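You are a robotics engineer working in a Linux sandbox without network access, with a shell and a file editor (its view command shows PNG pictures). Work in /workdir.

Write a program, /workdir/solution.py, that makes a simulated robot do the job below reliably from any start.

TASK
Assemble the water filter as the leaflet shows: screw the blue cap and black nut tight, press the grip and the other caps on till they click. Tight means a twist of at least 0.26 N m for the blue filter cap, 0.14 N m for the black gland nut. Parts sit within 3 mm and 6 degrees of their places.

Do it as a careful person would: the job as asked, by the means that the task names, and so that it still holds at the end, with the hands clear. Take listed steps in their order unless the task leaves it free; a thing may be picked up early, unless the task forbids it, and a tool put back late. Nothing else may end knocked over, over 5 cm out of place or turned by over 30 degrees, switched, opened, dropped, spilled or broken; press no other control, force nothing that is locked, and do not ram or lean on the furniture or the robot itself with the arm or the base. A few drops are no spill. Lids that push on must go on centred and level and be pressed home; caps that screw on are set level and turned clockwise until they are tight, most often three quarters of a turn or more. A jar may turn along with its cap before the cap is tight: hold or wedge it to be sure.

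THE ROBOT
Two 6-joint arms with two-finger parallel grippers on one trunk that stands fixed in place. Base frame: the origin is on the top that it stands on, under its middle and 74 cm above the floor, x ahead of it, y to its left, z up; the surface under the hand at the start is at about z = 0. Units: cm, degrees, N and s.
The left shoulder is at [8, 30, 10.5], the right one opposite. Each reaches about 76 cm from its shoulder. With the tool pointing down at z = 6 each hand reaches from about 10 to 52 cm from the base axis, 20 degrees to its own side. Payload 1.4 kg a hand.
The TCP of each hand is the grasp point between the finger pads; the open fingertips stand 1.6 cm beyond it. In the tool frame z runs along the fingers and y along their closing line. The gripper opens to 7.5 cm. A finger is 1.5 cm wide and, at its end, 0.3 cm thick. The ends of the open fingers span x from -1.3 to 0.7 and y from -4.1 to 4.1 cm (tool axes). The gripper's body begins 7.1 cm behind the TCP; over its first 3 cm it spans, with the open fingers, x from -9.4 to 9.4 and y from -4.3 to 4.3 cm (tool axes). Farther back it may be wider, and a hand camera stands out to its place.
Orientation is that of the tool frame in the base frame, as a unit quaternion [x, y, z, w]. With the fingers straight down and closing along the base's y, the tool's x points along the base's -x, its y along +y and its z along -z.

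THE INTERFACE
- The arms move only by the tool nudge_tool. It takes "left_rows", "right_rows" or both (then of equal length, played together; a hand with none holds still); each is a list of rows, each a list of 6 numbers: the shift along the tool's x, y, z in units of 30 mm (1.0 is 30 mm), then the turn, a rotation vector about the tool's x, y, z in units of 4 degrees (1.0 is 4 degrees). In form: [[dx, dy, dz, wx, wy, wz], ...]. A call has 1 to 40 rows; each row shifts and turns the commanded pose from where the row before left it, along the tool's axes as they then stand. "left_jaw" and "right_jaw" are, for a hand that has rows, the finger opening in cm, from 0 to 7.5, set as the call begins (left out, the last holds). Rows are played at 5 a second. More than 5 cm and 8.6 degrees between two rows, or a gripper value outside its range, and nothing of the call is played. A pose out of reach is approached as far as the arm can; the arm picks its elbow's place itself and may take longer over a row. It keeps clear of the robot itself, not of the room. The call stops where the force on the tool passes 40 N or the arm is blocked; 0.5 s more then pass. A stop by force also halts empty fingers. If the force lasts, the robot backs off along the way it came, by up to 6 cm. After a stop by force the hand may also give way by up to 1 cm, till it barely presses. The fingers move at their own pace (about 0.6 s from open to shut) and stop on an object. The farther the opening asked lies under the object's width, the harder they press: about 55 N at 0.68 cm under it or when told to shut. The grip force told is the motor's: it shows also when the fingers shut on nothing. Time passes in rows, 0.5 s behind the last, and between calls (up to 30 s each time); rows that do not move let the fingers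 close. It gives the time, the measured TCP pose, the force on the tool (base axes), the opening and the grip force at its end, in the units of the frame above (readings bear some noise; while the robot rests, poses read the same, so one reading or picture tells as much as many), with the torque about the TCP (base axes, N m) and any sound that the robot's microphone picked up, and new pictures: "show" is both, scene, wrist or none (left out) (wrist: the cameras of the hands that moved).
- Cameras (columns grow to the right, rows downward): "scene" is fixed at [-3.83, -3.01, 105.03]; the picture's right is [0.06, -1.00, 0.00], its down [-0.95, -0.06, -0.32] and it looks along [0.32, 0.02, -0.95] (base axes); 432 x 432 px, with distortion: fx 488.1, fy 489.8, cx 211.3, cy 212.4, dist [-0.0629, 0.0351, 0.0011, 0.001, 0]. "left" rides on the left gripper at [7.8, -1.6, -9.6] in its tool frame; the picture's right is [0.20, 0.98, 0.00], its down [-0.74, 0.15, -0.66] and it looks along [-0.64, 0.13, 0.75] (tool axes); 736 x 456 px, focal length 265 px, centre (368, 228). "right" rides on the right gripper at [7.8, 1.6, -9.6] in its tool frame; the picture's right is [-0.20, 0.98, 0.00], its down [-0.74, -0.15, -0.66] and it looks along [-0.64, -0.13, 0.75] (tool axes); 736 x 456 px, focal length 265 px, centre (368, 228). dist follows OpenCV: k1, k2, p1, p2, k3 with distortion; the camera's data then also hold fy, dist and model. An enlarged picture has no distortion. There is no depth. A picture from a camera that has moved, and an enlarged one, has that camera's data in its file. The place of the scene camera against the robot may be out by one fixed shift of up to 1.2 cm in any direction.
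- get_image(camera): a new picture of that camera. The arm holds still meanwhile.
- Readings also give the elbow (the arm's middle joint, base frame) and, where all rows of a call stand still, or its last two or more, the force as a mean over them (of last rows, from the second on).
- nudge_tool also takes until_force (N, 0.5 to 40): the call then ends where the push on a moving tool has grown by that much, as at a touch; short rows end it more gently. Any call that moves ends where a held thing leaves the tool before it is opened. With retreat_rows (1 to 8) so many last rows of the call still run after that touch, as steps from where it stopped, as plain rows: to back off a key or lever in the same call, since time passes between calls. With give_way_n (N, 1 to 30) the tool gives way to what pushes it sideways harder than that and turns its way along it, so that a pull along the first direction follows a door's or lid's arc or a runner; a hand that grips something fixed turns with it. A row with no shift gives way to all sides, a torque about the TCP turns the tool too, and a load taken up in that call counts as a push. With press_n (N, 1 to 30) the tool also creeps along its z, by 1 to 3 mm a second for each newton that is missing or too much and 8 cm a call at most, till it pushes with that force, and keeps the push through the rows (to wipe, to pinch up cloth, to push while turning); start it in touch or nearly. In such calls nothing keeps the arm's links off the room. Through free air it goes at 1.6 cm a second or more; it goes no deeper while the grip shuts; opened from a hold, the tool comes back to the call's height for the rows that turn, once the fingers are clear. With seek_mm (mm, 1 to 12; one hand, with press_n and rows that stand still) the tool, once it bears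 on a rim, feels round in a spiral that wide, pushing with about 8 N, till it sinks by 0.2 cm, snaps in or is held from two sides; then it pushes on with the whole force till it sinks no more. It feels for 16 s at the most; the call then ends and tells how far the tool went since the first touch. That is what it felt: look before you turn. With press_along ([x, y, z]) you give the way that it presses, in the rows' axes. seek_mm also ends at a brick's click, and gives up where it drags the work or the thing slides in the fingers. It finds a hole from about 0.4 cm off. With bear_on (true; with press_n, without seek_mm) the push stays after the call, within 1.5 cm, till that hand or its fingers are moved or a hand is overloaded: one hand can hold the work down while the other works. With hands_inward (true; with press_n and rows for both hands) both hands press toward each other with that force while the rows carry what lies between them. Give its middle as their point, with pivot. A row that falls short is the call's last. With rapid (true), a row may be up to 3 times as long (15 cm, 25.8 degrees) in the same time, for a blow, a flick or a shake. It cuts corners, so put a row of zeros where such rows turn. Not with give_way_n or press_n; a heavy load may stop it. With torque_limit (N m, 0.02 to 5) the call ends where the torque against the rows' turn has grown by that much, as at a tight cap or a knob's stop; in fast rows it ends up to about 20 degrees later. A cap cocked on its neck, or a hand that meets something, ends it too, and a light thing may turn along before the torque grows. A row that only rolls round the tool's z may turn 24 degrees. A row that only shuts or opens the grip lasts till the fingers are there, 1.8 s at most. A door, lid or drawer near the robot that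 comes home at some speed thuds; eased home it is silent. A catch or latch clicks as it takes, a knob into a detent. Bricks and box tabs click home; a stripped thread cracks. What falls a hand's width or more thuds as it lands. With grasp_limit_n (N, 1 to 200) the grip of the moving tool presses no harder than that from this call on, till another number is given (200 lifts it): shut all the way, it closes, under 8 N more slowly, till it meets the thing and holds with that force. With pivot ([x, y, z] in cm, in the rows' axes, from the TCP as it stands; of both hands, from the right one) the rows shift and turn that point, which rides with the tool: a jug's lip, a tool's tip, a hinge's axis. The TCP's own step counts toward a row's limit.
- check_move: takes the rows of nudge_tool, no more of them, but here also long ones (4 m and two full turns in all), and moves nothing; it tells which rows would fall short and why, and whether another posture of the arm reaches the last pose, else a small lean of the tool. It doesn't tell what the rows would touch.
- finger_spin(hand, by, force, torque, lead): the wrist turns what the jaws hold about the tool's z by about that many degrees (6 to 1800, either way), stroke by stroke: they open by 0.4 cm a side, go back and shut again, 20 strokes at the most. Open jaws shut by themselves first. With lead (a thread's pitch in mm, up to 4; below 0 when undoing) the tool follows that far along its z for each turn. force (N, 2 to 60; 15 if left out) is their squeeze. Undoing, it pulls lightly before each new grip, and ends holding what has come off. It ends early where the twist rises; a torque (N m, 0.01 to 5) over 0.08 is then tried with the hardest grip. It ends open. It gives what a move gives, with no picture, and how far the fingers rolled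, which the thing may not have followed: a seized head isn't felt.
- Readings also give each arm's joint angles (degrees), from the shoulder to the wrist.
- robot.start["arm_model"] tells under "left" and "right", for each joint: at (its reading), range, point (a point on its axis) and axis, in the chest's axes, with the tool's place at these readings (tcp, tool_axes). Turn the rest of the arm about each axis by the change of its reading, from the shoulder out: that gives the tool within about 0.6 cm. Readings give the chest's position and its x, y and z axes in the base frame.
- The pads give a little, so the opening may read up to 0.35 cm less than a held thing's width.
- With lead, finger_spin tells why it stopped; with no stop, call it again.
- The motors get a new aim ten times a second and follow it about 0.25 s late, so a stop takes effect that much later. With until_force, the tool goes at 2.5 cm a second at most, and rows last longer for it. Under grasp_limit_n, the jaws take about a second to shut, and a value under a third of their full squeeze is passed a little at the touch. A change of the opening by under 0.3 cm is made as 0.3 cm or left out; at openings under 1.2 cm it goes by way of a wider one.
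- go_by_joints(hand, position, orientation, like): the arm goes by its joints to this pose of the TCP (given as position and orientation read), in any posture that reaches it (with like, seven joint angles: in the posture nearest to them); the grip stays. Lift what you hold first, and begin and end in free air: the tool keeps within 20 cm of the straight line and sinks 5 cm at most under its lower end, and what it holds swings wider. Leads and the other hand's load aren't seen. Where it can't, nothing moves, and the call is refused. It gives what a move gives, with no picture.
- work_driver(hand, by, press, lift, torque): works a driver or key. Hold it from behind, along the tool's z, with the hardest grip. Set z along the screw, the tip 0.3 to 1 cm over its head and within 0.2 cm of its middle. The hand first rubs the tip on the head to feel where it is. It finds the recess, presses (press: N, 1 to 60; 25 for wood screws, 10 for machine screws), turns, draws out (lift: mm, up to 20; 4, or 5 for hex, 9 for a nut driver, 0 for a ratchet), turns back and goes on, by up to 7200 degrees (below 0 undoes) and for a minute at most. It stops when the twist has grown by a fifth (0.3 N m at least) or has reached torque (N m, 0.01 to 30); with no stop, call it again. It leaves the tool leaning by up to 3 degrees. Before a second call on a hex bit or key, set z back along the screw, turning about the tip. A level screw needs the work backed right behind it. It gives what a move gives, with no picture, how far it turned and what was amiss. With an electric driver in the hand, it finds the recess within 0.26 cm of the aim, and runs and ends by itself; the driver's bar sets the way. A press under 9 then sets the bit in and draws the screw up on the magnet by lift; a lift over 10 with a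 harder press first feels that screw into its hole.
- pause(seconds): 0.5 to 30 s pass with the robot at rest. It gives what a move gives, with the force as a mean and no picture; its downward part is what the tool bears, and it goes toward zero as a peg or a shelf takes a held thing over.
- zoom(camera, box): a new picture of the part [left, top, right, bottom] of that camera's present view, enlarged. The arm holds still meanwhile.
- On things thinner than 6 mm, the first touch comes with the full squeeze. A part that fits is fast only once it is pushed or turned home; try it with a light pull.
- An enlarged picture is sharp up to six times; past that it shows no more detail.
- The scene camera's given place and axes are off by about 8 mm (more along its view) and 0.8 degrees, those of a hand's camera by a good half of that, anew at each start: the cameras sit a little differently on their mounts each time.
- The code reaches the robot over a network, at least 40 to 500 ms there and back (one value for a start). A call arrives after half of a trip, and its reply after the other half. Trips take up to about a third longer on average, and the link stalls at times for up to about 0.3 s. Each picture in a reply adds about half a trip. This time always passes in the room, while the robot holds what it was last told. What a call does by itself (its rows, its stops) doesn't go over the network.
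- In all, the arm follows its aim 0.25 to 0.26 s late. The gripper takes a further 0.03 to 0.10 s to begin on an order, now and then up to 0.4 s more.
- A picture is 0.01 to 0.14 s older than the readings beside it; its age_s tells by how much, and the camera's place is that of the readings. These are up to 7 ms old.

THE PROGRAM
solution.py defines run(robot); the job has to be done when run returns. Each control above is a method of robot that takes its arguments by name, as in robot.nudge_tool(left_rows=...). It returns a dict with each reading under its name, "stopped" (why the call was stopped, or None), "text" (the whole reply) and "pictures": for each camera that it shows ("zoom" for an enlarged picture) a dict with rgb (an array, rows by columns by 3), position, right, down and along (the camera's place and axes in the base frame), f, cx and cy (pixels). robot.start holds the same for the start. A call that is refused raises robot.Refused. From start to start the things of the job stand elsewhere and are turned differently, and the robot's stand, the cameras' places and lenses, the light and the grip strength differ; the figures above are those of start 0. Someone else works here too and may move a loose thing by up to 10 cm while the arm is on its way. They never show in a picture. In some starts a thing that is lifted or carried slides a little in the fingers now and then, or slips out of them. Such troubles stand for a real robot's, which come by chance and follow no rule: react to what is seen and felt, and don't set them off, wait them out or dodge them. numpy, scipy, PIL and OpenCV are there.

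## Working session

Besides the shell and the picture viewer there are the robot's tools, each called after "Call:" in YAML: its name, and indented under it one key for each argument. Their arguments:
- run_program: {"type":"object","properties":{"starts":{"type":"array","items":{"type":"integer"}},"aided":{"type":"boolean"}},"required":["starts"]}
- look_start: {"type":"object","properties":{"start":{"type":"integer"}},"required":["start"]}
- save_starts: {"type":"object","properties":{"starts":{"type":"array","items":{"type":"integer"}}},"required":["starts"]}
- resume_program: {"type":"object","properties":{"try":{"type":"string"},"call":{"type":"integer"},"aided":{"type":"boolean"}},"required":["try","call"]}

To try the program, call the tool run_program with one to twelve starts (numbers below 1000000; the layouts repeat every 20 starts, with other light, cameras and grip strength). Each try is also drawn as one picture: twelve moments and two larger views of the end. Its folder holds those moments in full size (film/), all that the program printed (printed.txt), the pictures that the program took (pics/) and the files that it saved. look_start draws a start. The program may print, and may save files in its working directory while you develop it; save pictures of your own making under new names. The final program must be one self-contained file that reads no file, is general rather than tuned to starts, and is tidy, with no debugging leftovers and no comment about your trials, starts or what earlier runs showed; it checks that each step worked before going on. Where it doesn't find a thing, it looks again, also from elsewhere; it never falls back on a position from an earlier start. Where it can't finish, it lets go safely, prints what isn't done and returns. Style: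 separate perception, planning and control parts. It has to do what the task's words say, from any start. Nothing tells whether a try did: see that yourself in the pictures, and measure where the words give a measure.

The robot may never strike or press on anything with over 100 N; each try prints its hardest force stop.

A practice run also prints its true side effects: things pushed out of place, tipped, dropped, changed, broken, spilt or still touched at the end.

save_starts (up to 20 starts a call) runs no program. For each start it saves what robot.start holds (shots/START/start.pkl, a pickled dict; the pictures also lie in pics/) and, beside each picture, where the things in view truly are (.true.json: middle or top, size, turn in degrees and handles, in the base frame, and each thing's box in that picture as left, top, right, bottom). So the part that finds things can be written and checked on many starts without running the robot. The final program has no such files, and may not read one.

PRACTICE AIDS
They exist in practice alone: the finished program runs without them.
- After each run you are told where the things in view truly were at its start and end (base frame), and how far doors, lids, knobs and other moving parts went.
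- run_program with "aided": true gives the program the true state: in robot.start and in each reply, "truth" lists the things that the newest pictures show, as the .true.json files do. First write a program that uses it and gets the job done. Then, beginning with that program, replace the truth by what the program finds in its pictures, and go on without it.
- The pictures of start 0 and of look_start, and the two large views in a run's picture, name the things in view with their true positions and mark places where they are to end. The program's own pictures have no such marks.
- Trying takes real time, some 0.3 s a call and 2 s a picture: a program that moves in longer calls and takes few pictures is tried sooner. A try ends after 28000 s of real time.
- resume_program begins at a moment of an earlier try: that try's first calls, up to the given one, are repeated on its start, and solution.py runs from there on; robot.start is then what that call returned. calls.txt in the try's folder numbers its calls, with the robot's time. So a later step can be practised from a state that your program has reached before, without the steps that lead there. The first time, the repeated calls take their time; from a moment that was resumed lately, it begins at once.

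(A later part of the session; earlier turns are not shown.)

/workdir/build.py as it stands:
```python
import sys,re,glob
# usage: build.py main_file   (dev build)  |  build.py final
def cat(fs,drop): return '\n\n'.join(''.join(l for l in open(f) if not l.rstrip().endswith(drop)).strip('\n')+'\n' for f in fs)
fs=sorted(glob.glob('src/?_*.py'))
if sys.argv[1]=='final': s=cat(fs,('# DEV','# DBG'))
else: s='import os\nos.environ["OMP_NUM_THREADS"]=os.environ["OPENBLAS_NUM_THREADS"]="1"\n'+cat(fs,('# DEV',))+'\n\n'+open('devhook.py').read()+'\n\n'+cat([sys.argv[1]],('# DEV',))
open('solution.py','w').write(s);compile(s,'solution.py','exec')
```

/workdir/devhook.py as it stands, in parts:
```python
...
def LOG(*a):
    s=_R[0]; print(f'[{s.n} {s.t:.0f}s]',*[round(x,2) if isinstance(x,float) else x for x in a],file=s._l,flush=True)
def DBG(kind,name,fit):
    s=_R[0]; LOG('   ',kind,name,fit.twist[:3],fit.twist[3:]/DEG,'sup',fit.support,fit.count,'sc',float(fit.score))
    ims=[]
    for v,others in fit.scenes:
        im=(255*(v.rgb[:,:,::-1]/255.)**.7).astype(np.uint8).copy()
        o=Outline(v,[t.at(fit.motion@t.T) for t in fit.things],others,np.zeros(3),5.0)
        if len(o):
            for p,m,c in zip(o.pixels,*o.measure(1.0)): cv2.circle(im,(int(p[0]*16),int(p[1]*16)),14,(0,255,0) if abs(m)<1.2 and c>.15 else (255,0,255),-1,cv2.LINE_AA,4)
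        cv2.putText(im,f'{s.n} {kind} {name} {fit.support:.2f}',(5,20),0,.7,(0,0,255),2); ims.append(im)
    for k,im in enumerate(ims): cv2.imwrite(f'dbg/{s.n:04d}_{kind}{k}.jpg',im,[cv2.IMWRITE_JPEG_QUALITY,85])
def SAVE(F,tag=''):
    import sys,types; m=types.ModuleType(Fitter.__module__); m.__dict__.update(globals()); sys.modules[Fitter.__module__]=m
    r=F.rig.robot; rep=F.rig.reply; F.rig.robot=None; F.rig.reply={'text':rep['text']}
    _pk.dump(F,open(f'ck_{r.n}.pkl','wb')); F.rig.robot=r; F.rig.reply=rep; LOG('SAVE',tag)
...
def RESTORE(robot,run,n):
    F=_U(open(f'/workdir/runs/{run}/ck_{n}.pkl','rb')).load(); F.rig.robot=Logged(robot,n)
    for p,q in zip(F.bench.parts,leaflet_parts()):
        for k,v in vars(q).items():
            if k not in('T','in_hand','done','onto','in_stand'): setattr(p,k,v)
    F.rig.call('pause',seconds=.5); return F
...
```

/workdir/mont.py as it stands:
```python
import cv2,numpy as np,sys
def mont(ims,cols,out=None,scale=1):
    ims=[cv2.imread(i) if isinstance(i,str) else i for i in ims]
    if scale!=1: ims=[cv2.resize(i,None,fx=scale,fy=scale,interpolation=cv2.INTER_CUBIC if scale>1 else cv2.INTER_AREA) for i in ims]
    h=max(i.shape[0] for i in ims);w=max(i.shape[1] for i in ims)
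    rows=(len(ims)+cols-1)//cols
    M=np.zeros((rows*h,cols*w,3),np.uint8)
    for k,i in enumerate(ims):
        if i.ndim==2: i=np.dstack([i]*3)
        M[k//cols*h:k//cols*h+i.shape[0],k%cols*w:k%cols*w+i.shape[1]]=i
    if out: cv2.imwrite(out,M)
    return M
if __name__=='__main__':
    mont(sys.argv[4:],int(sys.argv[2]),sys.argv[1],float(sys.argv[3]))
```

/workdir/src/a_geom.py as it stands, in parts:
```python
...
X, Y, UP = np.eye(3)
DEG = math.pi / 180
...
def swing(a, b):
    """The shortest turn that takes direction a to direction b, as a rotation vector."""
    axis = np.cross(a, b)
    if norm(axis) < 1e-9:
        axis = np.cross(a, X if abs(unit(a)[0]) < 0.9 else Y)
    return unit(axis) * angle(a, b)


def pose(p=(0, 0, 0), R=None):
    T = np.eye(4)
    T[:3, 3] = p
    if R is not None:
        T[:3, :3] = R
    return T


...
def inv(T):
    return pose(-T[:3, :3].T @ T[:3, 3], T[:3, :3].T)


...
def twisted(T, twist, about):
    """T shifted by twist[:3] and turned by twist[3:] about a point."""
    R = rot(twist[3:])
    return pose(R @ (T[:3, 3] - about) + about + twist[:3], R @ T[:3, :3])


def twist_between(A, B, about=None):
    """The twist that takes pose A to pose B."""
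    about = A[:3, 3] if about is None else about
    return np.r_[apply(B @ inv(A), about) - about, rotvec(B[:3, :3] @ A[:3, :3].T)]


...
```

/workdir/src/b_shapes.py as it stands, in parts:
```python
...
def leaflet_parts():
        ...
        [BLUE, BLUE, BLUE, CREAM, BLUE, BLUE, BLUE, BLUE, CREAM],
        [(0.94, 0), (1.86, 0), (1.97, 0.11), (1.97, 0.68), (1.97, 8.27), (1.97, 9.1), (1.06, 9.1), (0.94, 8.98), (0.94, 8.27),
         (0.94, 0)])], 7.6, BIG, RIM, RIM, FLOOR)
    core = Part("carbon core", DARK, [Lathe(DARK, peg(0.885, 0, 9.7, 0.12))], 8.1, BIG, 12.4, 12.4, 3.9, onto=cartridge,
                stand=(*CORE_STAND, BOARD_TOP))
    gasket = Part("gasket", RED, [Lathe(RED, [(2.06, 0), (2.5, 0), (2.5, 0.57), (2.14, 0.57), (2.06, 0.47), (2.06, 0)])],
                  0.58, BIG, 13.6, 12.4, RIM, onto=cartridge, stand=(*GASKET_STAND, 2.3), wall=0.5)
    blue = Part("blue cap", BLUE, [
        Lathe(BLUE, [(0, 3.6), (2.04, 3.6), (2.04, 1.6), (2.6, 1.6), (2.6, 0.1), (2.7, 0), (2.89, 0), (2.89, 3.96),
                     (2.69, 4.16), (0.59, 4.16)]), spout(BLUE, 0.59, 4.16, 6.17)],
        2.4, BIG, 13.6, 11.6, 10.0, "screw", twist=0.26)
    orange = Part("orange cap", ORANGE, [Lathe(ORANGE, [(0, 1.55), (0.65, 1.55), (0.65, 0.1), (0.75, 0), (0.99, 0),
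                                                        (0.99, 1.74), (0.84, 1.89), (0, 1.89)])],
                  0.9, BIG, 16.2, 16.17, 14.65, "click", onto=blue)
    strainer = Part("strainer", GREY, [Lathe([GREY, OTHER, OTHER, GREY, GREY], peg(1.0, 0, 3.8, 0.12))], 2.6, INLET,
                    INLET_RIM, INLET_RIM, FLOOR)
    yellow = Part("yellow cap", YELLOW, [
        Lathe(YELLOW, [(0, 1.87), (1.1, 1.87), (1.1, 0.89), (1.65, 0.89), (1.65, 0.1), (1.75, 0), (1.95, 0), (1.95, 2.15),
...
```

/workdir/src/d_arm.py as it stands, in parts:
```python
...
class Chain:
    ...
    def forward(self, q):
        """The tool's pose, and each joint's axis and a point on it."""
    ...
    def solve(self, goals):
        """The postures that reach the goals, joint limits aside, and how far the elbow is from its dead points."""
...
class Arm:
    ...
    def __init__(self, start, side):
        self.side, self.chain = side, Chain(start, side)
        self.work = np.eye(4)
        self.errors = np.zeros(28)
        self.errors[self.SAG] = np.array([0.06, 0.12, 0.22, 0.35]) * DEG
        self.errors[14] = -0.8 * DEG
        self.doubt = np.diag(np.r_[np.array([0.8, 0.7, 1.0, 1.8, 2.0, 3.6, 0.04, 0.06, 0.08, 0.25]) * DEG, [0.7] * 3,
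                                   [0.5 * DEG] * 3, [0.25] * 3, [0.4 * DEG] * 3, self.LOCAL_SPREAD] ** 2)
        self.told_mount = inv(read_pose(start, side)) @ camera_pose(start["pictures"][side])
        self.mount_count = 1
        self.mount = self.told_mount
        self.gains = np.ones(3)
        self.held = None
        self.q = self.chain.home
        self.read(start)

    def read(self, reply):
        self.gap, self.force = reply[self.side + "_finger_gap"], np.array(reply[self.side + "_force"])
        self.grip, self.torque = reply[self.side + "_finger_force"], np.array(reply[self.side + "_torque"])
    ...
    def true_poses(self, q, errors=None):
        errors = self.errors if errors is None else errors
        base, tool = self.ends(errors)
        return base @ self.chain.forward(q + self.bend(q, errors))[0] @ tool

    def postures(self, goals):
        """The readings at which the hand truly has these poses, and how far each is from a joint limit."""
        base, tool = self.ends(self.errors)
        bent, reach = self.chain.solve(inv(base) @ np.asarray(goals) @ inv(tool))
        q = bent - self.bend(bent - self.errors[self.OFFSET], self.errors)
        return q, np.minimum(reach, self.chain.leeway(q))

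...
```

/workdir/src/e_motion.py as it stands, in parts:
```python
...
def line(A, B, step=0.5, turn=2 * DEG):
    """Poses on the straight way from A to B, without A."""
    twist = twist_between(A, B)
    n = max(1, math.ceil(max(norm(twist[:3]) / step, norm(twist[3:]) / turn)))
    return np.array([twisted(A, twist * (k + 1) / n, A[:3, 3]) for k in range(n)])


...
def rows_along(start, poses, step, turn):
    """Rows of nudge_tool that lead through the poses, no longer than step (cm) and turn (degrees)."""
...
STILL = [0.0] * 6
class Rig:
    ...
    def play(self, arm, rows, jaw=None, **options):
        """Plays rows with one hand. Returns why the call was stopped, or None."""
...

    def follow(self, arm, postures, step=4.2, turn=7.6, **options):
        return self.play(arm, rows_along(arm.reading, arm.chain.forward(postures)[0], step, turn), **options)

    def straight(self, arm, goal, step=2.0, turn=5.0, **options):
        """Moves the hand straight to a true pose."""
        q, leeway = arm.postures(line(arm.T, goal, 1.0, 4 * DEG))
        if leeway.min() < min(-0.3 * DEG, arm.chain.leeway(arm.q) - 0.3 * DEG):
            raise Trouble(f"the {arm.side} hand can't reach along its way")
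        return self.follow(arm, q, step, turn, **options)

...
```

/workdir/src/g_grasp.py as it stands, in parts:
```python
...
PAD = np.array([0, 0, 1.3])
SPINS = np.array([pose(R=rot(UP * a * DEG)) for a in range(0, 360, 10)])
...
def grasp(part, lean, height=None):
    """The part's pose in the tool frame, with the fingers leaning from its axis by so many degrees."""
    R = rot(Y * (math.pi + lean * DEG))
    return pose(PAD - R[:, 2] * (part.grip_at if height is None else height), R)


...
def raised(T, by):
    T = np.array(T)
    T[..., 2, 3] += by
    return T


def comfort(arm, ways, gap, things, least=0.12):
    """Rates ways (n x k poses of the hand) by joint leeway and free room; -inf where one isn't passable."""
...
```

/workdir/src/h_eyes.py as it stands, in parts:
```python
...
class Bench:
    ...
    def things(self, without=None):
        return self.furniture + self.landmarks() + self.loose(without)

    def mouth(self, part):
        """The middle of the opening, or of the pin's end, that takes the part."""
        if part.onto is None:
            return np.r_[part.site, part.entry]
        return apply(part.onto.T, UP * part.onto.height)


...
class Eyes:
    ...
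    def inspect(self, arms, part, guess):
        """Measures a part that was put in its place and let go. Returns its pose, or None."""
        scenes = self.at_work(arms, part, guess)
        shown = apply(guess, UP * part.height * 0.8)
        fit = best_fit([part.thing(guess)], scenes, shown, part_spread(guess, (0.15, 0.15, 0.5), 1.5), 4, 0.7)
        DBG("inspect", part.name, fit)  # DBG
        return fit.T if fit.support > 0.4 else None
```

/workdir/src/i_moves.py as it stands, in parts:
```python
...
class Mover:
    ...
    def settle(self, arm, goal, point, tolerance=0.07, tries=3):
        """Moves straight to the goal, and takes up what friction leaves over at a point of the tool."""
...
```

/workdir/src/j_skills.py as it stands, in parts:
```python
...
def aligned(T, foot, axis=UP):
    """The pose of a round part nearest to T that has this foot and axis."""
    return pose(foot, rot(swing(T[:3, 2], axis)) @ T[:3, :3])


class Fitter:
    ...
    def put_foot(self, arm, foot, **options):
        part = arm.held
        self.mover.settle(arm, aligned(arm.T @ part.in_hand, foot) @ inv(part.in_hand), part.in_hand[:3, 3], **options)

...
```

Call:
resume_program:
  try: "013_start1"
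  call: 119

```text
start 1: the program ran to its end; ended at 193 s after 38 calls; force stops 0; side effects: filter cap is still touched; picture: runs/014_start1/film.png
truly, at the start (base frame, cm): cream ceramic cartridge middle [38.4, -14.5, 6.1], turned -30.0 degrees; black carbon core middle [42.8, -27.0, 6.4], turned -90.0 degrees; red gasket middle [30.8, -18.0, 2.6], turned -90.0 degrees; mesh strainer middle [23.0, 13.2, 1.9], turned 7.0 degrees; steel valve ball middle [29.8, 15.0, 3.1], turned -90.0 degrees; pump piston middle [42.8, 16.0, 7.1], turned -90.0 degrees; blue filter cap middle [20.8, -18.7, 3.1], turned 159.0 degrees; orange dust cap middle [46.8, -32.9, 2.5], turned 134.0 degrees; yellow inlet cap middle [28.6, 35.2, 3.6], turned 121.0 degrees; black gland nut middle [27.0, 27.8, 2.4], turned 47.0 degrees; red palm grip middle [46.2, 23.9, 2.7], turned -68.0 degrees; filter pump body middle [33.8, -1.0, 6.3], turned -90.0 degrees; water filter leaflet middle [60.6, -7.3, 13.3], turned -87.0 degrees; water filter board middle [36.8, -1.0, 1.8], turned -90.0 degrees; green hiking shorts middle [22.9, -69.3, 3.3], its own corners (two of the hem, then the upper outer ends) [[18.1, -68.3, 0.1], [18.7, -80.0, 0.1], [29.6, -81.4, 0.5], [32.2, -66.5, 0.3]], the middle of its top edge [25.0, -76.9, 0.1], 19% lying open
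truly, at the end (base frame, cm): cream ceramic cartridge middle [33.8, -6.5, 7.9], turned 28.0 degrees; black carbon core middle [33.8, -6.5, 8.8], turned -30.0 degrees; red gasket middle [33.8, -6.5, 11.3], turned -67.0 degrees; mesh strainer middle [23.0, 13.2, 1.9], turned 7.0 degrees; steel valve ball middle [29.8, 15.0, 3.1], turned -90.0 degrees; pump piston middle [42.8, 16.0, 7.1], turned -90.0 degrees; blue filter cap middle [33.8, -6.6, 13.7], turned -111.0 degrees; orange dust cap middle [46.8, -32.9, 2.5], turned 134.0 degrees; yellow inlet cap middle [28.6, 35.2, 3.6], turned 120.0 degrees; black gland nut middle [27.0, 27.8, 2.4], turned 47.0 degrees; red palm grip middle [46.2, 23.9, 2.7], turned -68.0 degrees; filter pump body middle [33.8, -0.9, 6.3], turned -90.0 degrees; water filter board middle [36.8, -1.0, 1.8], turned -90.0 degrees; water filter leaflet middle [60.6, -7.3, 13.3], turned -87.0 degrees
```

```bash
cd /workdir; grep -v -e square -e SAVE runs/014_start1/dbg.txt
```

```text
[120 142s] right [-0.94  0.   -0.34  0.82  0.    1.    0.    0.    0.34  0.   -0.94  3.56] 5.62
[123 149s]     locate right [-0.02  0.07 -0.06] [ 0.27 -0.47 -0.04] sup 0.93 286 sc 1.24
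[124 149s]     refit blue cap [-0.08  0.24  0.31] [-0.02  0.3   0.  ] sup 0.81 319 sc 0.9
[125 152s] settle [ 0.13 -0.01  0.  ] [0.04 0.12 0.33] [ 0.1 -0.2  1.9]
[126 153s] settle [0.09 0.07 0.04] [ 0.09 -0.18 -0.04] [-1.8 -0.5 -0.2]
[127 154s] settle [0.05 0.01 0.06] [ 0.11 -0.19 -0.14] [-1.7 -1.3 -0.3]
[128 156s] gripped 5.78 55.7 [0.1 1.2 0.8]
[130 158s]     inhand blue cap [ 0.07  0.09 -0.01] [ 0.24 -0.15 -0.  ] sup 0.78 310 sc 0.91
[130 158s] lifted 5.78 55.1 [ 0.02  0.05 -0.01 -0.01  0.    0.  ]
[130 158s] [-inf -inf -inf -inf 1.89 2.19 2.42 2.59 2.69 2.72 2.68 2.57 2.38 2.13 1.83 -inf -inf -inf -inf -inf -inf -inf -inf -inf -inf -inf -inf -inf -inf -inf -inf -inf -inf -inf -inf -inf]
[132 163s]     locate right [-0.03  0.06  0.01] [-0.07 -0.04  0.16] sup 0.91 722 sc 1.13
[133 163s]     locate left [-0.04  0.   -0.  ] [ 0.02 -0.02 -0.03] sup 0.91 548 sc 1.15
[133 163s] gap 5.78 55.2
[134 166s] settle [0.04 0.12 0.1 ] [ 0.41 -0.43 -0.15] [2.6 2.8 1.4]
[135 167s] settle [-0.01 -0.04  0.06] [-0.02  0.17 -0.34] [2.6 2.  2.5]
[136 168s] settle [ 0.01 -0.07  0.05] [-0.02  0.17 -0.34] [ 0.7  0.6 -1.1]
[138 168s]     compare blue cap [ 0.15  0.14 -0.18] [0.1  0.61 0.  ] sup 0.57 307 sc 0.66
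[138 168s] line_up [ 0.13  0.25 -0.27] [ 0.14  0.35 -0.  ]
[139 172s] settle [-0.03 -0.05 -0.09] [-0.37 -0.17  0.1 ] [ 1.2  0.8 -1.8]
[140 173s] settle [-0.    0.02 -0.03] [ 0.07 -0.    0.07] [1.9 1.8 0.2]
[142 173s]     compare blue cap [0.01 0.05 0.04] [ 0.44 -0.64  0.  ] sup 0.67 343 sc 0.65
[142 173s] line_up [0.02 0.05 0.04] [ 0.42 -0.68  0.  ]
[143 177s] settle [ 0.12  0.09 -0.29] [ 0.09  0.07 -0.04] [-0.5 -0.4  0.9]
[145 177s]     compare blue cap [-0.    0.02 -0.11] [-1.07  1.73 -0.  ] sup 0.65 325 sc 0.7
[145 177s] down 11.8 (array([-0.18, -0.1 ,  0.15]), array([-1.12,  1.61,  0.  ])) [-0.5 -0.4  0.9] [0.   0.04 0.01]
[146 180s] settle [0.08 0.08 0.22] [ 0.11 -0.21  0.07] [3.1 2.2 1.5]
[148 180s]     compare blue cap [-0.03  0.01  0.01] [ 0.13 -0.24  0.  ] sup 0.57 278 sc 0.67
[148 180s] down 11.2 (array([-0.09, -0.04, -0.24]), array([ 0.02, -0.08,  0.  ])) [3.1 2.2 1.5] [-0.01  0.03 -0.01]
[149 184s] settle [ 0.07 -0.06 -0.15] [-0.02  0.03  0.04] [-2.6 -3.2 -2.1]
[151 184s]     compare blue cap [-0.01 -0.05  0.05] [ 0.58 -0.92  0.  ] sup 0.61 296 sc 0.67
[151 184s] down 10.8 (array([-0.01,  0.04,  0.19]), array([ 0.65, -1.06,  0.  ])) [-2.6 -3.2 -2.1] [0.04 0.01 0.07]
[152 187s] settle [ 0.06 -0.01 -0.16] [-0.16 -0.23  0.06] [-3.3 -3.2  0.1]
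[154 187s]     compare blue cap [ 0.03 -0.04  0.09] [ 0.11  0.01 -0.  ] sup 0.66 364 sc 0.65
[154 187s] down 10.5 (array([-0.03,  0.02,  0.24]), array([ 0.31,  0.18, -0.  ])) [-3.3 -3.2  0.1] [0.19 0.14 0.03]
[155 191s] settle [ 0.06 -0.03 -0.45] [-0.33 -0.02 -0.09] [ 0.  -0.6 14.6]
[157 191s]     compare blue cap [ 0.03 -0.06  0.09] [-0.09  0.21  0.  ] sup 0.7 384 sc 0.65
[157 191s] down 10.2 (array([-0.02,  0.01,  0.53]), array([ 0.34,  0.2 , -0.  ])) [ 0.  -0.6 14.6] [0.12 0.52 0.  ]
```

```bash
cd /workdir && D=runs/014_start1/dbg; python mont.py v/a.png 2 1 $D/0142_compare0.jpg $D/0142_compare1.jpg $D/0157_compare0.jpg $D/0157_compare1.jpg
```

```text
(no output)
```

View /workdir/v/a.png

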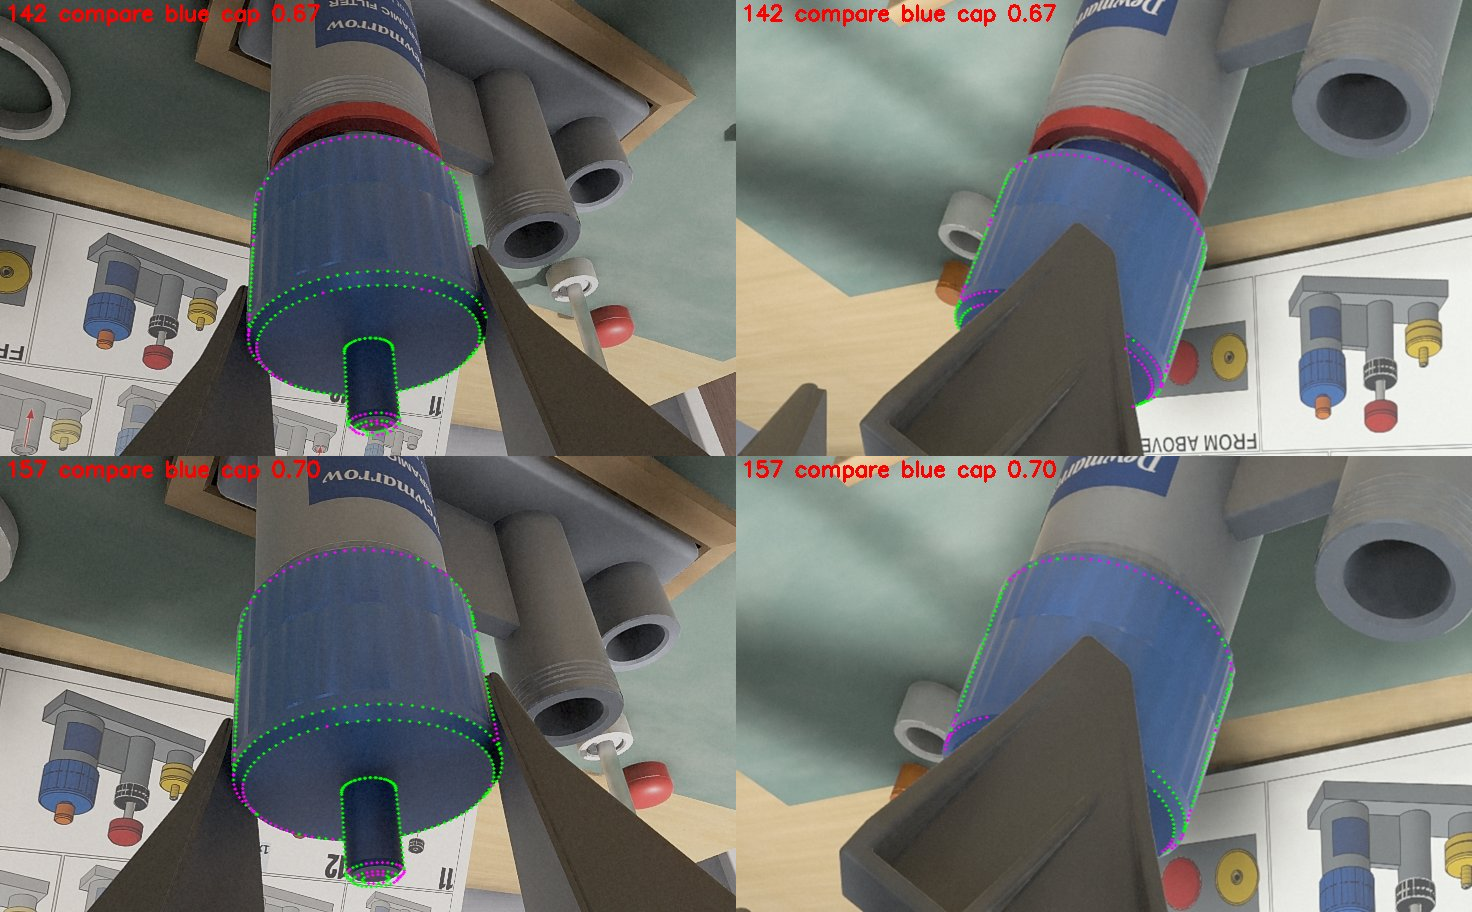

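```bash
cd /workdir && python - <<'E'
s=open('src/e_motion.py').read()
s=s.replace('''    def follow(self, arm, postures, step=4.2, turn=7.6, **options):
        return self.play(arm, rows_along(arm.reading, arm.chain.forward(postures)[0], step, turn), **options)
''','''    def follow(self, arm, postures, step=4.2, turn=7.6, bearing=False, **options):
        """Plays a path. A hand that is bearing on something goes on from its last aim, not from where it is."""
        poses = arm.chain.forward(postures)[0]
        stopped = self.play(arm, rows_along(arm.aim if bearing else arm.reading, poses, step, turn), **options)
        arm.aim = arm.reading if stopped else poses[-1]
        return stopped
''')
open('src/e_motion.py','w').write(s)
s=open('src/d_arm.py').read()
s=s.replace("""        self.read(start)

""","""        self.read(start)
        self.aim = self.reading

""")
open('src/d_arm.py','w').write(s)
s=open('src/b_shapes.py').read()
s=s.replace("(2.7, 0), (2.89, 0), (2.89, 3.96),","(2.7, 0), (2.93, 0), (2.93, 3.96),").replace("(2.69, 4.16), (0.59","(2.73, 4.16), (0.59")
open('src/b_shapes.py','w').write(s)
s=open('devhook.py').read()
s=s.replace("    for k,im in enumerate(ims): cv2","""    if kind in('compare','inspect','refit','inhand'):
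        sol=lambda t:[(type(x).__name__,vars(x)) for x in t.solids]
        with open('scenes.stream','ab') as f: _pk.dump((s.n,kind,name,fit.T,[(cv2.imencode('.jpg',v.rgb,[1,96])[1],v.f,v.centre,v.T,[(sol(t),t.T) for t in o]) for v,o in fit.scenes]),f)
    for k,im in enumerate(ims): cv2""")
open('devhook.py','w').write(s)
E
cat > m3.py <<'E'
def stroke(arm,part,things,axis):
    best=None
    for lean in range(-10,41,5):
        g=grasp(part,lean); hands=pose(axis)@SPINS@inv(g)
        sc=comfort(arm,np.stack([hands,raised(hands,-.3)],1),part.width+1.2,things,.05)>-np.inf
        for k in range(36):
            n=0
            while n<36 and sc[(k-n)%36]: n+=1
            if best is None or n-abs(lean-10)/15>best[0]: best=(n-abs(lean-10)/15,n,lean,k,g)
    return best
def run(robot):
    F=RESTORE(robot,'014_start1',142); part=F.bench.parts[3]; arm=F.arms[1]; W=[F.arms[0]]; rig=F.rig
    m=F.bench.mouth(part); z=10.45; total=0
    F.put_foot(arm,np.r_[m[:2],11.1],tries=2)
    hand=aligned(arm.T@part.in_hand,np.r_[m[:2],z])@inv(part.in_hand)
    rig.straight(arm,hand,.5,bearing=True); LOG('pressed',arm.force,twist_between(arm.T,hand))
    n=4
    for s in range(9):
        stop=False
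        for k in range(n):
            hand=twisted(hand,np.r_[0,0,-.3*10/360,0,0,-10*DEG],np.r_[m[:2],0]); total+=10
            if k%2 or k==n-1:
                st=rig.follow(arm,arm.postures(line(arm.true_poses(arm.chain.solve(arm.aim[None])[0])[0],hand,.3,2*DEG)[-1:])[0] if 0 else arm.postures(np.array([twisted(hand,np.r_[0,0,0,0,0,a*DEG],np.r_[m[:2],0]) for a in ((15,10,5,0) if k%2 else (5,0))]))[0],2,4,bearing=True)
                c=np.r_[m[:2],13]; lag=twist_between(arm.T,hand,c); tq=arm.torque+np.cross(arm.T[:3,3]-c,arm.force)/100
                LOG('turn',total,'lag',lag[:3],lag[3:]/DEG,'F',arm.force,'tq',tq,'z',(arm.T@part.in_hand)[2,3],st)
                if st or tq[2]>.6 or lag[5]<-4*DEG: stop=True; break
        SAVE(F)
        if stop: break
        T=arm.T@part.in_hand
        rig.play(arm,[STILL]*3,part.width+1.2); arm.held=None; part.T=T
        rig.straight(arm,raised(arm.T,.5),bearing=True)
        T=F.eyes.inspect([arm]+W,part,T); LOG('cap',T[:3,3],swing(UP,T[:3,2])/DEG); part.T=T
        _,n,lean,k,g=stroke(arm,part,F.bench.things(part),T[:3,3]); LOG('stroke',n,lean,k); n-=1
        hand=pose(T[:3,3])@SPINS[k]@inv(g)
        q=arm.postures(hand[None])[0][0]
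        d=np.array([twisted(pose(T[:3,3]),np.r_[0,0,0,0,0,0],T[:3,3])])
        rig.follow(arm,arm.postures(line(arm.T@pose(PAD),hand@pose(PAD),.5,3*DEG)@pose(-PAD))[0])
        F.mover.settle(arm,hand,PAD,.1,2)
        rig.play(arm,[STILL]*4,0); LOG('grip',arm.gap,arm.force)
        part.in_hand=inv(arm.T)@T; arm.held=part; part.T=None; m=T[:3,3]; hand=raised(hand,-.1)
E
python build.py m3.py
```

```text
(no output)
```

Call:
resume_program:
  try: "014_start1"
  call: 142

```text
start 1: the program crashed; ended at 342 s after 90 calls; force stops 0; side effects: none; picture: runs/015_start1/film.png
truly, at the start (base frame, cm): cream ceramic cartridge middle [38.4, -14.5, 6.1], turned -30.0 degrees; black carbon core middle [42.8, -27.0, 6.4], turned -90.0 degrees; red gasket middle [30.8, -18.0, 2.6], turned -90.0 degrees; mesh strainer middle [23.0, 13.2, 1.9], turned 7.0 degrees; steel valve ball middle [29.8, 15.0, 3.1], turned -90.0 degrees; pump piston middle [42.8, 16.0, 7.1], turned -90.0 degrees; blue filter cap middle [20.8, -18.7, 3.1], turned 159.0 degrees; orange dust cap middle [46.8, -32.9, 2.5], turned 134.0 degrees; yellow inlet cap middle [28.6, 35.2, 3.6], turned 121.0 degrees; black gland nut middle [27.0, 27.8, 2.4], turned 47.0 degrees; red palm grip middle [46.2, 23.9, 2.7], turned -68.0 degrees; filter pump body middle [33.8, -1.0, 6.3], turned -90.0 degrees; water filter leaflet middle [60.6, -7.3, 13.3], turned -87.0 degrees; water filter board middle [36.8, -1.0, 1.8], turned -90.0 degrees; green hiking shorts middle [22.9, -69.3, 3.3], its own corners (two of the hem, then the upper outer ends) [[18.1, -68.3, 0.1], [18.7, -80.0, 0.1], [29.6, -81.4, 0.5], [32.2, -66.5, 0.3]], the middle of its top edge [25.0, -76.9, 0.1],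 19% lying open
truly, at the end (base frame, cm): cream ceramic cartridge middle [33.7, -6.6, 7.9], turned 27.0 degrees; black carbon core middle [33.6, -6.7, 8.8], turned -31.0 degrees; red gasket middle [33.7, -6.6, 11.3], turned -67.0 degrees; pump piston middle [42.8, 16.0, 7.1], turned -90.0 degrees; blue filter cap middle [33.7, -6.6, 13.2], turned 94.0 degrees; orange dust cap middle [46.8, -32.9, 2.5], turned 134.0 degrees; yellow inlet cap middle [28.6, 35.2, 3.6], turned 120.0 degrees; black gland nut middle [27.0, 27.8, 2.4], turned 47.0 degrees; red palm grip middle [46.2, 23.9, 2.7], turned -68.0 degrees; filter pump body middle [33.8, -1.0, 6.3], turned -90.0 degrees; water filter board middle [36.8, -1.0, 1.8], turned -90.0 degrees; water filter leaflet middle [60.6, -7.3, 13.3], turned -87.0 degrees
Traceback (most recent call last):
  File "solution.py", line 1481, in run
    F.mover.settle(arm,hand,PAD,.1,2)
    ~~~~~~~~~~~~~~^^^^^^^^^^^^^^^^^^^
  File "solution.py", line 1264, in settle
    self.rig.straight(arm, goal, 1.0, 3.0)
    ~~~~~~~~~~~~~~~~~^^^^^^^^^^^^^^^^^^^^^
  File "solution.py", line 938, in straight
    raise Trouble(f"the {arm.side} hand can't reach along its way")
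<run_path>.Trouble: the right hand can't reach along its way
```

```bash
cd /workdir; grep -v -e square -e settle runs/015_start1/dbg.txt
```

```text
[146 178s] pressed [2.9 1.5 9.4] [ 0.07 -0.05 -0.24 -0.    0.   -0.  ]
[147 181s] turn 20 lag [-0.03 -0.15 -0.24] [-0.31  0.13 -0.19] F [-3.6 -5.9  2.7] tq [ 0.74 -0.24  0.12] z 10.68 None
[148 183s] turn 40 lag [-0.12 -0.08 -0.24] [-0.31  0.39 -0.72] F [-2.7 -2.6  3.6] tq [ 0.08 -0.11  0.08] z 10.66 None
[148 183s] SAVE 
[152 186s]     inspect blue cap [-0.13 -0.11  0.03] [-0.03  0.49  0.  ] sup 0.74 514 sc 0.8
[152 186s] cap [-0.04 -5.61 10.69] [ 0.28  0.1  -0.  ]
[152 186s] stroke 17 10 12
[155 195s] grip 5.78 [3.  3.9 4.3]
[156 197s] turn 60 lag [ 0.03 -0.12 -0.08] [ 0.14  0.01 -1.13] F [-2.1 -4.3 -0.1] tq [0.33 0.02 0.05] z 10.68 None
[157 199s] turn 80 lag [ 0.   -0.07 -0.09] [ 0.12 -0.1  -1.25] F [-2.  -2.   0.2] tq [0.07 0.07 0.04] z 10.67 None
[158 201s] turn 100 lag [ 0.02 -0.04 -0.11] [ 0.12  0.15 -1.03] F [3.7 2.9 6.8] tq [-0.2   0.24  0.08] z 10.68 None
[159 203s] turn 120 lag [ 0.01 -0.07 -0.1 ] [ 0.13 -0.01 -1.34] F [1.  1.9 5. ] tq [0.17 0.15 0.06] z 10.65 None
[160 205s] turn 140 lag [ 0.   -0.09 -0.13] [-0.06 -0.09 -1.26] F [-2.7 -3.3  0.2] tq [0.23 0.07 0.09] z 10.66 None
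[161 207s] turn 160 lag [-0.01 -0.04 -0.13] [-0.13  0.27 -0.96] F [3.1 0.6 5.4] tq [-0.06  0.17  0.07] z 10.65 None
[162 209s] turn 180 lag [-0.06 -0.08 -0.12] [-0.12 -0.03 -1.2 ] F [1.4 0.1 5.2] tq [0.2  0.09 0.07] z 10.63 None
[163 211s] turn 200 lag [-0.03 -0.09 -0.09] [-0.24  0.17 -1.31] F [ 0.5 -1.1  3.5] tq [-0.17  0.11  0.08] z 10.57 None
[163 211s] SAVE 
[167 214s]     inspect blue cap [-0.04 -0.09  0.1 ] [0.23 0.12 0.  ] sup 0.71 545 sc 0.8
[167 214s] cap [-0.07 -5.55 10.67] [ 0.28 -0.37  0.  ]
[167 214s] stroke 17 10 12
[170 224s] grip 5.78 [-3.1 -3.3 -0.1]
[171 226s] turn 220 lag [-0.07 -0.02 -0.08] [-0.27  0.05 -0.97] F [-1.8 -1.   2.6] tq [-0.12  0.13  0.02] z 10.63 None
[172 228s] turn 240 lag [-0.04 -0.1  -0.11] [-0.27  0.01 -1.26] F [ 0.4 -1.2  0.2] tq [0.22 0.07 0.05] z 10.64 None
[173 230s] turn 260 lag [-0.09 -0.09 -0.12] [-0.22  0.08 -1.06] F [ 2.2 -0.1  0.8] tq [0.24 0.14 0.06] z 10.63 None
[174 232s] turn 280 lag [-0.13 -0.02 -0.11] [-0.26  0.09 -1.37] F [4.8 2.6 6.6] tq [-0.03  0.24  0.07] z 10.6 None
[175 234s] turn 300 lag [-0.12 -0.05 -0.11] [-0.37  0.2  -1.05] F [3.3 2.2 5.4] tq [-0.1   0.21  0.11] z 10.59 None
[176 236s] turn 320 lag [-0.19 -0.03 -0.13] [-0.13  0.15 -0.85] F [-3.4 -3.7  0.2] tq [ 0.3  -0.    0.07] z 10.59 None
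[177 238s] turn 340 lag [-0.2   0.03 -0.11] [-0.33  0.12 -1.11] F [-3.3 -1.8  0.3] tq [-0.11 -0.02  0.1 ] z 10.56 None
[178 240s] turn 360 lag [-0.24  0.08 -0.13] [-0.15  0.15 -0.94] F [0.9 0.2 2.5] tq [-0.02 -0.04  0.02] z 10.56 None
[178 240s] SAVE 
[182 242s]     inspect blue cap [-0.3  -0.08 -0.02] [ 0.57 -0.58 -0.  ] sup 0.72 587 sc 0.81
[182 242s] cap [-0.03 -5.59 10.54] [ 0.41 -0.28  0.  ]
[182 242s] stroke 17 10 12
[185 253s] grip 5.78 [-1.6 -1.5 -0.4]
[186 255s] turn 380 lag [-0.01 -0.   -0.07] [-0.14  0.39 -1.1 ] F [2.4 0.7 0.6] tq [-0.1   0.12  0.09] z 10.55 None
[187 257s] turn 400 lag [-0.03  0.02 -0.07] [-0.17  0.26 -1.4 ] F [ 1.  -0.7  0.1] tq [-0.    0.07  0.07] z 10.53 None
[188 259s] turn 420 lag [-0.02  0.01 -0.05] [-0.06  0.32 -1.45] F [-1.5 -2.5  0.2] tq [0.09 0.06 0.09] z 10.49 None
[189 261s] turn 440 lag [-0.04  0.07 -0.05] [-0.34  0.3  -1.36] F [4.3 3.2 6.3] tq [-0.29  0.21  0.1 ] z 10.48 None
[190 263s] turn 460 lag [-0.06  0.07 -0.05] [-0.25  0.34 -1.26] F [4.1 4.2 5.4] tq [-0.35  0.13  0.05] z 10.47 None
[191 265s] turn 480 lag [-0.05  0.01 -0.04] [-0.18  0.38 -1.54] F [3.6 2.7 5. ] tq [-0.15  0.18  0.12] z 10.44 None
[192 267s] turn 500 lag [-0.09 -0.01 -0.06] [-0.29  0.23 -1.34] F [3.  2.1 3.5] tq [-0.2   0.15  0.05] z 10.44 None
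[193 269s] turn 520 lag [-0.1   0.09 -0.04] [-0.51  0.39 -1.35] F [0.3 0.3 5.2] tq [-0.34  0.19  0.05] z 10.4 None
[193 269s] SAVE 
[197 271s]     inspect blue cap [-0.15 -0.03  0.07] [ 0.34 -0.17  0.  ] sup 0.68 531 sc 0.8
[197 271s] cap [-0.01 -5.58 10.47] [ 0.32 -0.46  0.  ]
[197 271s] stroke 18 5 12
[200 282s] grip 5.78 [2.3 1.4 0. ]
[201 284s] turn 540 lag [ 0.1  -0.03 -0.07] [-0.07  0.32 -0.85] F [-1.  -3.5  0.2] tq [ 0.16 -0.    0.07] z 10.45 None
[202 286s] turn 560 lag [ 0.11 -0.04 -0.07] [-0.09  0.38 -0.94] F [3.3 1.2 3. ] tq [0.09 0.19 0.07] z 10.43 None
[203 288s] turn 580 lag [ 0.08 -0.04 -0.1 ] [-0.18  0.21 -1.08] F [ 0.7 -0.5  1.4] tq [0.18 0.11 0.09] z 10.44 None
[204 290s] turn 600 lag [ 0.07 -0.02 -0.11] [-0.16  0.37 -1.09] F [4.3 2.9 5.7] tq [0.22 0.14 0.1 ] z 10.44 None
[205 292s] turn 620 lag [ 0.06 -0.05 -0.1 ] [-0.34  0.34 -0.99] F [ 0.7 -0.6  1.8] tq [0.17 0.06 0.05] z 10.41 None
[206 294s] turn 640 lag [ 0.06 -0.09 -0.07] [-0.21  0.14 -0.99] F [4.3 1.3 5.1] tq [0.24 0.11 0.05] z 10.37 None
[207 296s] turn 660 lag [ 0.04 -0.1  -0.07] [-0.23  0.26 -0.84] F [ 0.2 -2.   2.6] tq [0.19 0.09 0.08] z 10.35 None
[208 298s] turn 680 lag [ 0.07 -0.12 -0.1 ] [-0.26  0.49 -0.87] F [4.7 2.1 5.1] tq [0.03 0.14 0.08] z 10.36 None
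[209 300s] turn 690 lag [-0.03 -0.06 -0.09] [-0.22  0.33 -0.87] F [1.8 1.  2.8] tq [ 0.   -0.    0.07] z 10.34 None
[209 300s] SAVE 
[213 302s]     inspect blue cap [-0.05 -0.1  -0.01] [ 0.4   0.02 -0.  ] sup 0.59 476 sc 0.81
[213 302s] cap [-0.07 -5.59 10.33] [ 0.31  0.08 -0.  ]
[213 302s] stroke 20 5 13
[217 314s] grip 5.78 [2.7 3.  3.5]
[218 316s] turn 710 lag [-0.14  0.01 -0.11] [-0.42  0.3  -0.88] F [-1.9 -2.1  0.7] tq [-0.11  0.04  0.06] z 10.29 None
[219 319s] turn 730 lag [-0.17  0.06 -0.1 ] [-0.62  0.35 -0.94] F [-2.2 -1.1  2.8] tq [-0.17  0.12  0.06] z 10.27 None
[220 320s] turn 750 lag [-0.14  0.06 -0.13] [-0.5   0.64 -0.81] F [1.4 1.8 7.8] tq [-0.26  0.17  0.09] z 10.27 None
[221 322s] turn 770 lag [-0.12  0.07 -0.15] [-0.42  0.91 -0.64] F [-0.2 -0.1  3.3] tq [-0.22  0.06  0.07] z 10.28 None
[222 324s] turn 790 lag [-0.14  0.08 -0.15] [-0.26  1.04 -0.91] F [1.2 1.4 6.7] tq [-0.26  0.14  0.07] z 10.27 None
[223 326s] turn 810 lag [-0.17  0.09 -0.13] [-0.1   0.88 -0.86] F [-3.2 -2.4  1.7] tq [-0.18  0.07  0.1 ] z 10.23 None
[224 328s] turn 830 lag [-0.15  0.2  -0.18] [-0.13  0.93 -0.53] F [-0.1  0.   5.4] tq [-0.35  0.02  0.11] z 10.26 None
[225 330s] turn 850 lag [-0.09  0.18 -0.17] [-0.04  0.84 -0.53] F [ 2.9  1.2 10. ] tq [-0.46  0.17  0.09] z 10.24 None
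[226 332s] turn 870 lag [-0.03  0.16 -0.21] [ 0.01  0.85 -0.73] F [2.7 1.8 8. ] tq [-0.39  0.13  0.06] z 10.26 None
[227 334s] turn 880 lag [-0.01  0.14 -0.2 ] [ 0.03  0.56 -0.76] F [3.3 2.9 9.5] tq [-0.5   0.22  0.04] z 10.24 None
[227 334s] SAVE 
[231 336s]     inspect blue cap [ 0.1  -0.06 -0.06] [-0.32  1.16 -0.01] sup 0.65 533 sc 0.75
[231 336s] cap [ 0.01 -5.72 10.18] [-0.27  0.09  0.  ]
[231 336s] stroke 21 5 14
```

```bash
cd /workdir && cat > m3.py <<'E'
def run(robot):
    F=RESTORE(robot,'015_start1',227); part=F.bench.parts[3]; arm=F.arms[1]; W=[F.arms[0]]; rig=F.rig
    total=880
    def arc(hand,c,deg,rise=0): return np.array([twisted(hand,np.r_[0,0,rise*a/deg,0,0,a*DEG],c) for a in np.linspace(0,deg,int(abs(deg)/3)+2)[1:]])
    for s in range(3):
        T=arm.T@part.in_hand
        rig.play(arm,[STILL]*3,part.width+1.2); arm.held=None; part.T=T
        rig.follow(arm,arm.postures(arc(arm.T,T[:3,3],170,.3))[0],4,8,bearing=True)
        T=F.eyes.inspect([arm]+W,part,T); LOG('cap',T[:3,3],swing(UP,T[:3,2])/DEG); part.T=T
        g=grasp(part,8); hand=aligned(arm.T@g,T[:3,3])@inv(g)
        F.mover.settle(arm,hand,PAD,.1,2)
        rig.play(arm,[STILL]*4,0); LOG('grip',arm.gap,arm.force,arm.torque)
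        part.in_hand=inv(arm.T)@T; arm.held=part; part.T=None; c=T[:3,3]+UP*2.5; hand=raised(hand,-.05); SAVE(F)
        done=0; tq=np.zeros(3)
        while done<170:
            d=20 if tq[2]<.14 else 5
            P=arc(hand,c,-d,-.26*d/360); hand=P[-1]; total+=d; done+=d
            st=rig.follow(arm,arm.postures(P)[0],2,4,bearing=True)
            lag=twist_between(arm.T,hand,c); tq=arm.torque+np.cross(arm.T[:3,3]-c,arm.force)/100
            LOG('turn',total,'lag',lag[:3],lag[3:]/DEG,'F',arm.force,'tq',tq,'z',(arm.T@part.in_hand)[2,3],st,[l for l in rig.reply['text'].split('\n') if 'sound' in l or 'heard' in l])
            if st or tq[2]>1.6: return
            if done>=170 and tq[2]>.2: done=160
E
python build.py m3.py
```

```text
(no output)
```

Call:
resume_program:
  try: "015_start1"
  call: 227

```text
start 1: the program ran to its end; ended at 390 s after 30 calls; force stops 0; side effects: filter cap is still touched; picture: runs/016_start1/film.png
truly, at the start (base frame, cm): cream ceramic cartridge middle [38.4, -14.5, 6.1], turned -30.0 degrees; black carbon core middle [42.8, -27.0, 6.4], turned -90.0 degrees; red gasket middle [30.8, -18.0, 2.6], turned -90.0 degrees; mesh strainer middle [23.0, 13.2, 1.9], turned 7.0 degrees; steel valve ball middle [29.8, 15.0, 3.1], turned -90.0 degrees; pump piston middle [42.8, 16.0, 7.1], turned -90.0 degrees; blue filter cap middle [20.8, -18.7, 3.1], turned 159.0 degrees; orange dust cap middle [46.8, -32.9, 2.5], turned 134.0 degrees; yellow inlet cap middle [28.6, 35.2, 3.6], turned 121.0 degrees; black gland nut middle [27.0, 27.8, 2.4], turned 47.0 degrees; red palm grip middle [46.2, 23.9, 2.7], turned -68.0 degrees; filter pump body middle [33.8, -1.0, 6.3], turned -90.0 degrees; water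 filter leaflet middle [60.6, -7.3, 13.3], turned -87.0 degrees; water filter board middle [36.8, -1.0, 1.8], turned -90.0 degrees; green hiking shorts middle [22.9, -69.3, 3.3], its own corners (two of the hem, then the upper outer ends) [[18.1, -68.3, 0.1], [18.7, -80.0, 0.1], [29.6, -81.4, 0.5], [32.2, -66.5, 0.3]], the middle of its top edge [25.0, -76.9, 0.1], 19% lying open
truly, at the end (base frame, cm): cream ceramic cartridge middle [33.6, -6.6, 7.9], turned 27.0 degrees; red gasket middle [33.6, -6.6, 11.3], turned -68.0 degrees; mesh strainer middle [23.0, 13.2, 1.9], turned 7.0 degrees; steel valve ball middle [29.8, 15.0, 3.1], turned -90.0 degrees; pump piston middle [42.8, 16.0, 7.1], turned -90.0 degrees; blue filter cap middle [33.7, -6.6, 13.1], turned -133.0 degrees; orange dust cap middle [46.8, -32.9, 2.5], turned 134.0 degrees; yellow inlet cap middle [28.6, 35.2, 3.6], turned 120.0 degrees; black gland nut middle [27.0, 27.8, 2.4], turned 47.0 degrees; red palm grip middle [46.2, 23.9, 2.7], turned -68.0 degrees; filter pump body middle [33.8, -1.0, 6.3], turned -90.0 degrees; water filter board middle [36.8, -1.0, 1.8], turned -90.0 degrees; water filter leaflet middle [60.6, -7.3, 13.3], turned -87.0 degrees
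```

```bash
cd /workdir; grep -v -e square -e settle runs/016_start1/dbg.txt
```

```text
[232 342s]     inspect blue cap [ 0.06 -0.01  0.02] [0.44 0.81 0.01] sup 0.61 456 sc 0.73
[232 342s] cap [ 0.03 -5.61 10.23] [ 0.49 -0.26  0.  ]
[235 349s] grip 5.78 [-0.3 -0.3  0.4] [0.03 0.04 0.  ]
[235 349s] SAVE 
[236 351s] turn 900 lag [-0.06 -0.01 -0.07] [-0.67  0.38 -0.89] F [-3.2 -1.5  0.7] tq [-0.17  0.01  0.05] z 10.22 None []
[237 353s] turn 920 lag [-0.1  -0.04 -0.09] [-0.54  0.54 -0.67] F [-2.  -1.2 -0.1] tq [-0.18 -0.02  0.04] z 10.24 None []
[238 355s] turn 940 lag [-0.17  0.01 -0.1 ] [-0.6   0.35 -0.86] F [-0.7  0.   0.3] tq [-0.19  0.08  0.04] z 10.23 None []
[239 357s] turn 960 lag [-0.18 -0.05 -0.08] [ 0.05  0.38 -1.18] F [-2.8 -2.9  0.9] tq [-0.03  0.03  0.08] z 10.2 None []
[240 359s] turn 980 lag [-0.2   0.04 -0.12] [ 0.11  0.42 -1.08] F [4.8 4.6 3.8] tq [-0.33  0.12  0.05] z 10.22 None []
[241 361s] turn 1000 lag [-0.19  0.12 -0.1 ] [ 0.03  0.31 -0.82] F [-4.  -2.9 -0.6] tq [-0.16 -0.05  0.05] z 10.19 None []
[242 363s] turn 1020 lag [-0.1   0.09 -0.11] [ 0.16  0.48 -1.04] F [0.9 1.4 2.8] tq [-0.23  0.08  0.06] z 10.18 None []
[243 365s] turn 1040 lag [-0.04  0.14 -0.16] [ 0.08  0.43 -1.  ] F [3.1 3.2 3.5] tq [-0.31  0.16  0.09] z 10.22 None []
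[244 367s] turn 1060 lag [-0.02  0.17 -0.14] [-0.01  0.19 -1.07] F [2.8 3.1 3.4] tq [-0.29  0.11  0.1 ] z 10.18 None []
[248 375s]     inspect blue cap [-0.06  0.01 -0.04] [ 0.48 -0.19  0.  ] sup 0.62 488 sc 0.75
[248 375s] cap [-0.01 -5.58 10.14] [ 0.4  -0.21  0.  ]
[251 381s] grip 5.74 [4.3 2.5 5.8] [-0.09  0.18 -0.02]
[251 381s] SAVE 
[252 384s] turn 1080 lag [ 0.   -0.02 -0.17] [ 0.27  0.3  -1.11] F [-3.1 -3.  -0.1] tq [ 0.21 -0.    0.06] z 10.13 None []
[253 385s] turn 1100 lag [-0.07  0.12 -0.17] [ 0.3   0.32 -4.37] F [-1.5 -0.8  1.5] tq [-0.17  0.09  0.68] z 10.11 None []
[254 387s] turn 1105 lag [-0.1   0.14 -0.2 ] [ 0.31  0.3  -5.9 ] F [5.1 3.6 7. ] tq [-0.18  0.41  0.98] z 10.14 None []
[255 388s] turn 1110 lag [-0.08  0.16 -0.18] [ 0.15  0.34 -7.46] F [2.4 1.9 6.7] tq [0.01 0.29 1.14] z 10.12 None []
[256 389s] turn 1115 lag [-0.13  0.15 -0.14] [ 0.02  0.42 -9.52] F [-3.5 -2.9  1.1] tq [0.36 0.06 1.48] z 10.07 None []
[257 390s] turn 1120 lag [-0.16  0.18 -0.15] [ -0.13   0.49 -11.19] F [-3.8 -1.8  0.6] tq [0.05 0.   1.8 ] z 10.09 None []
```

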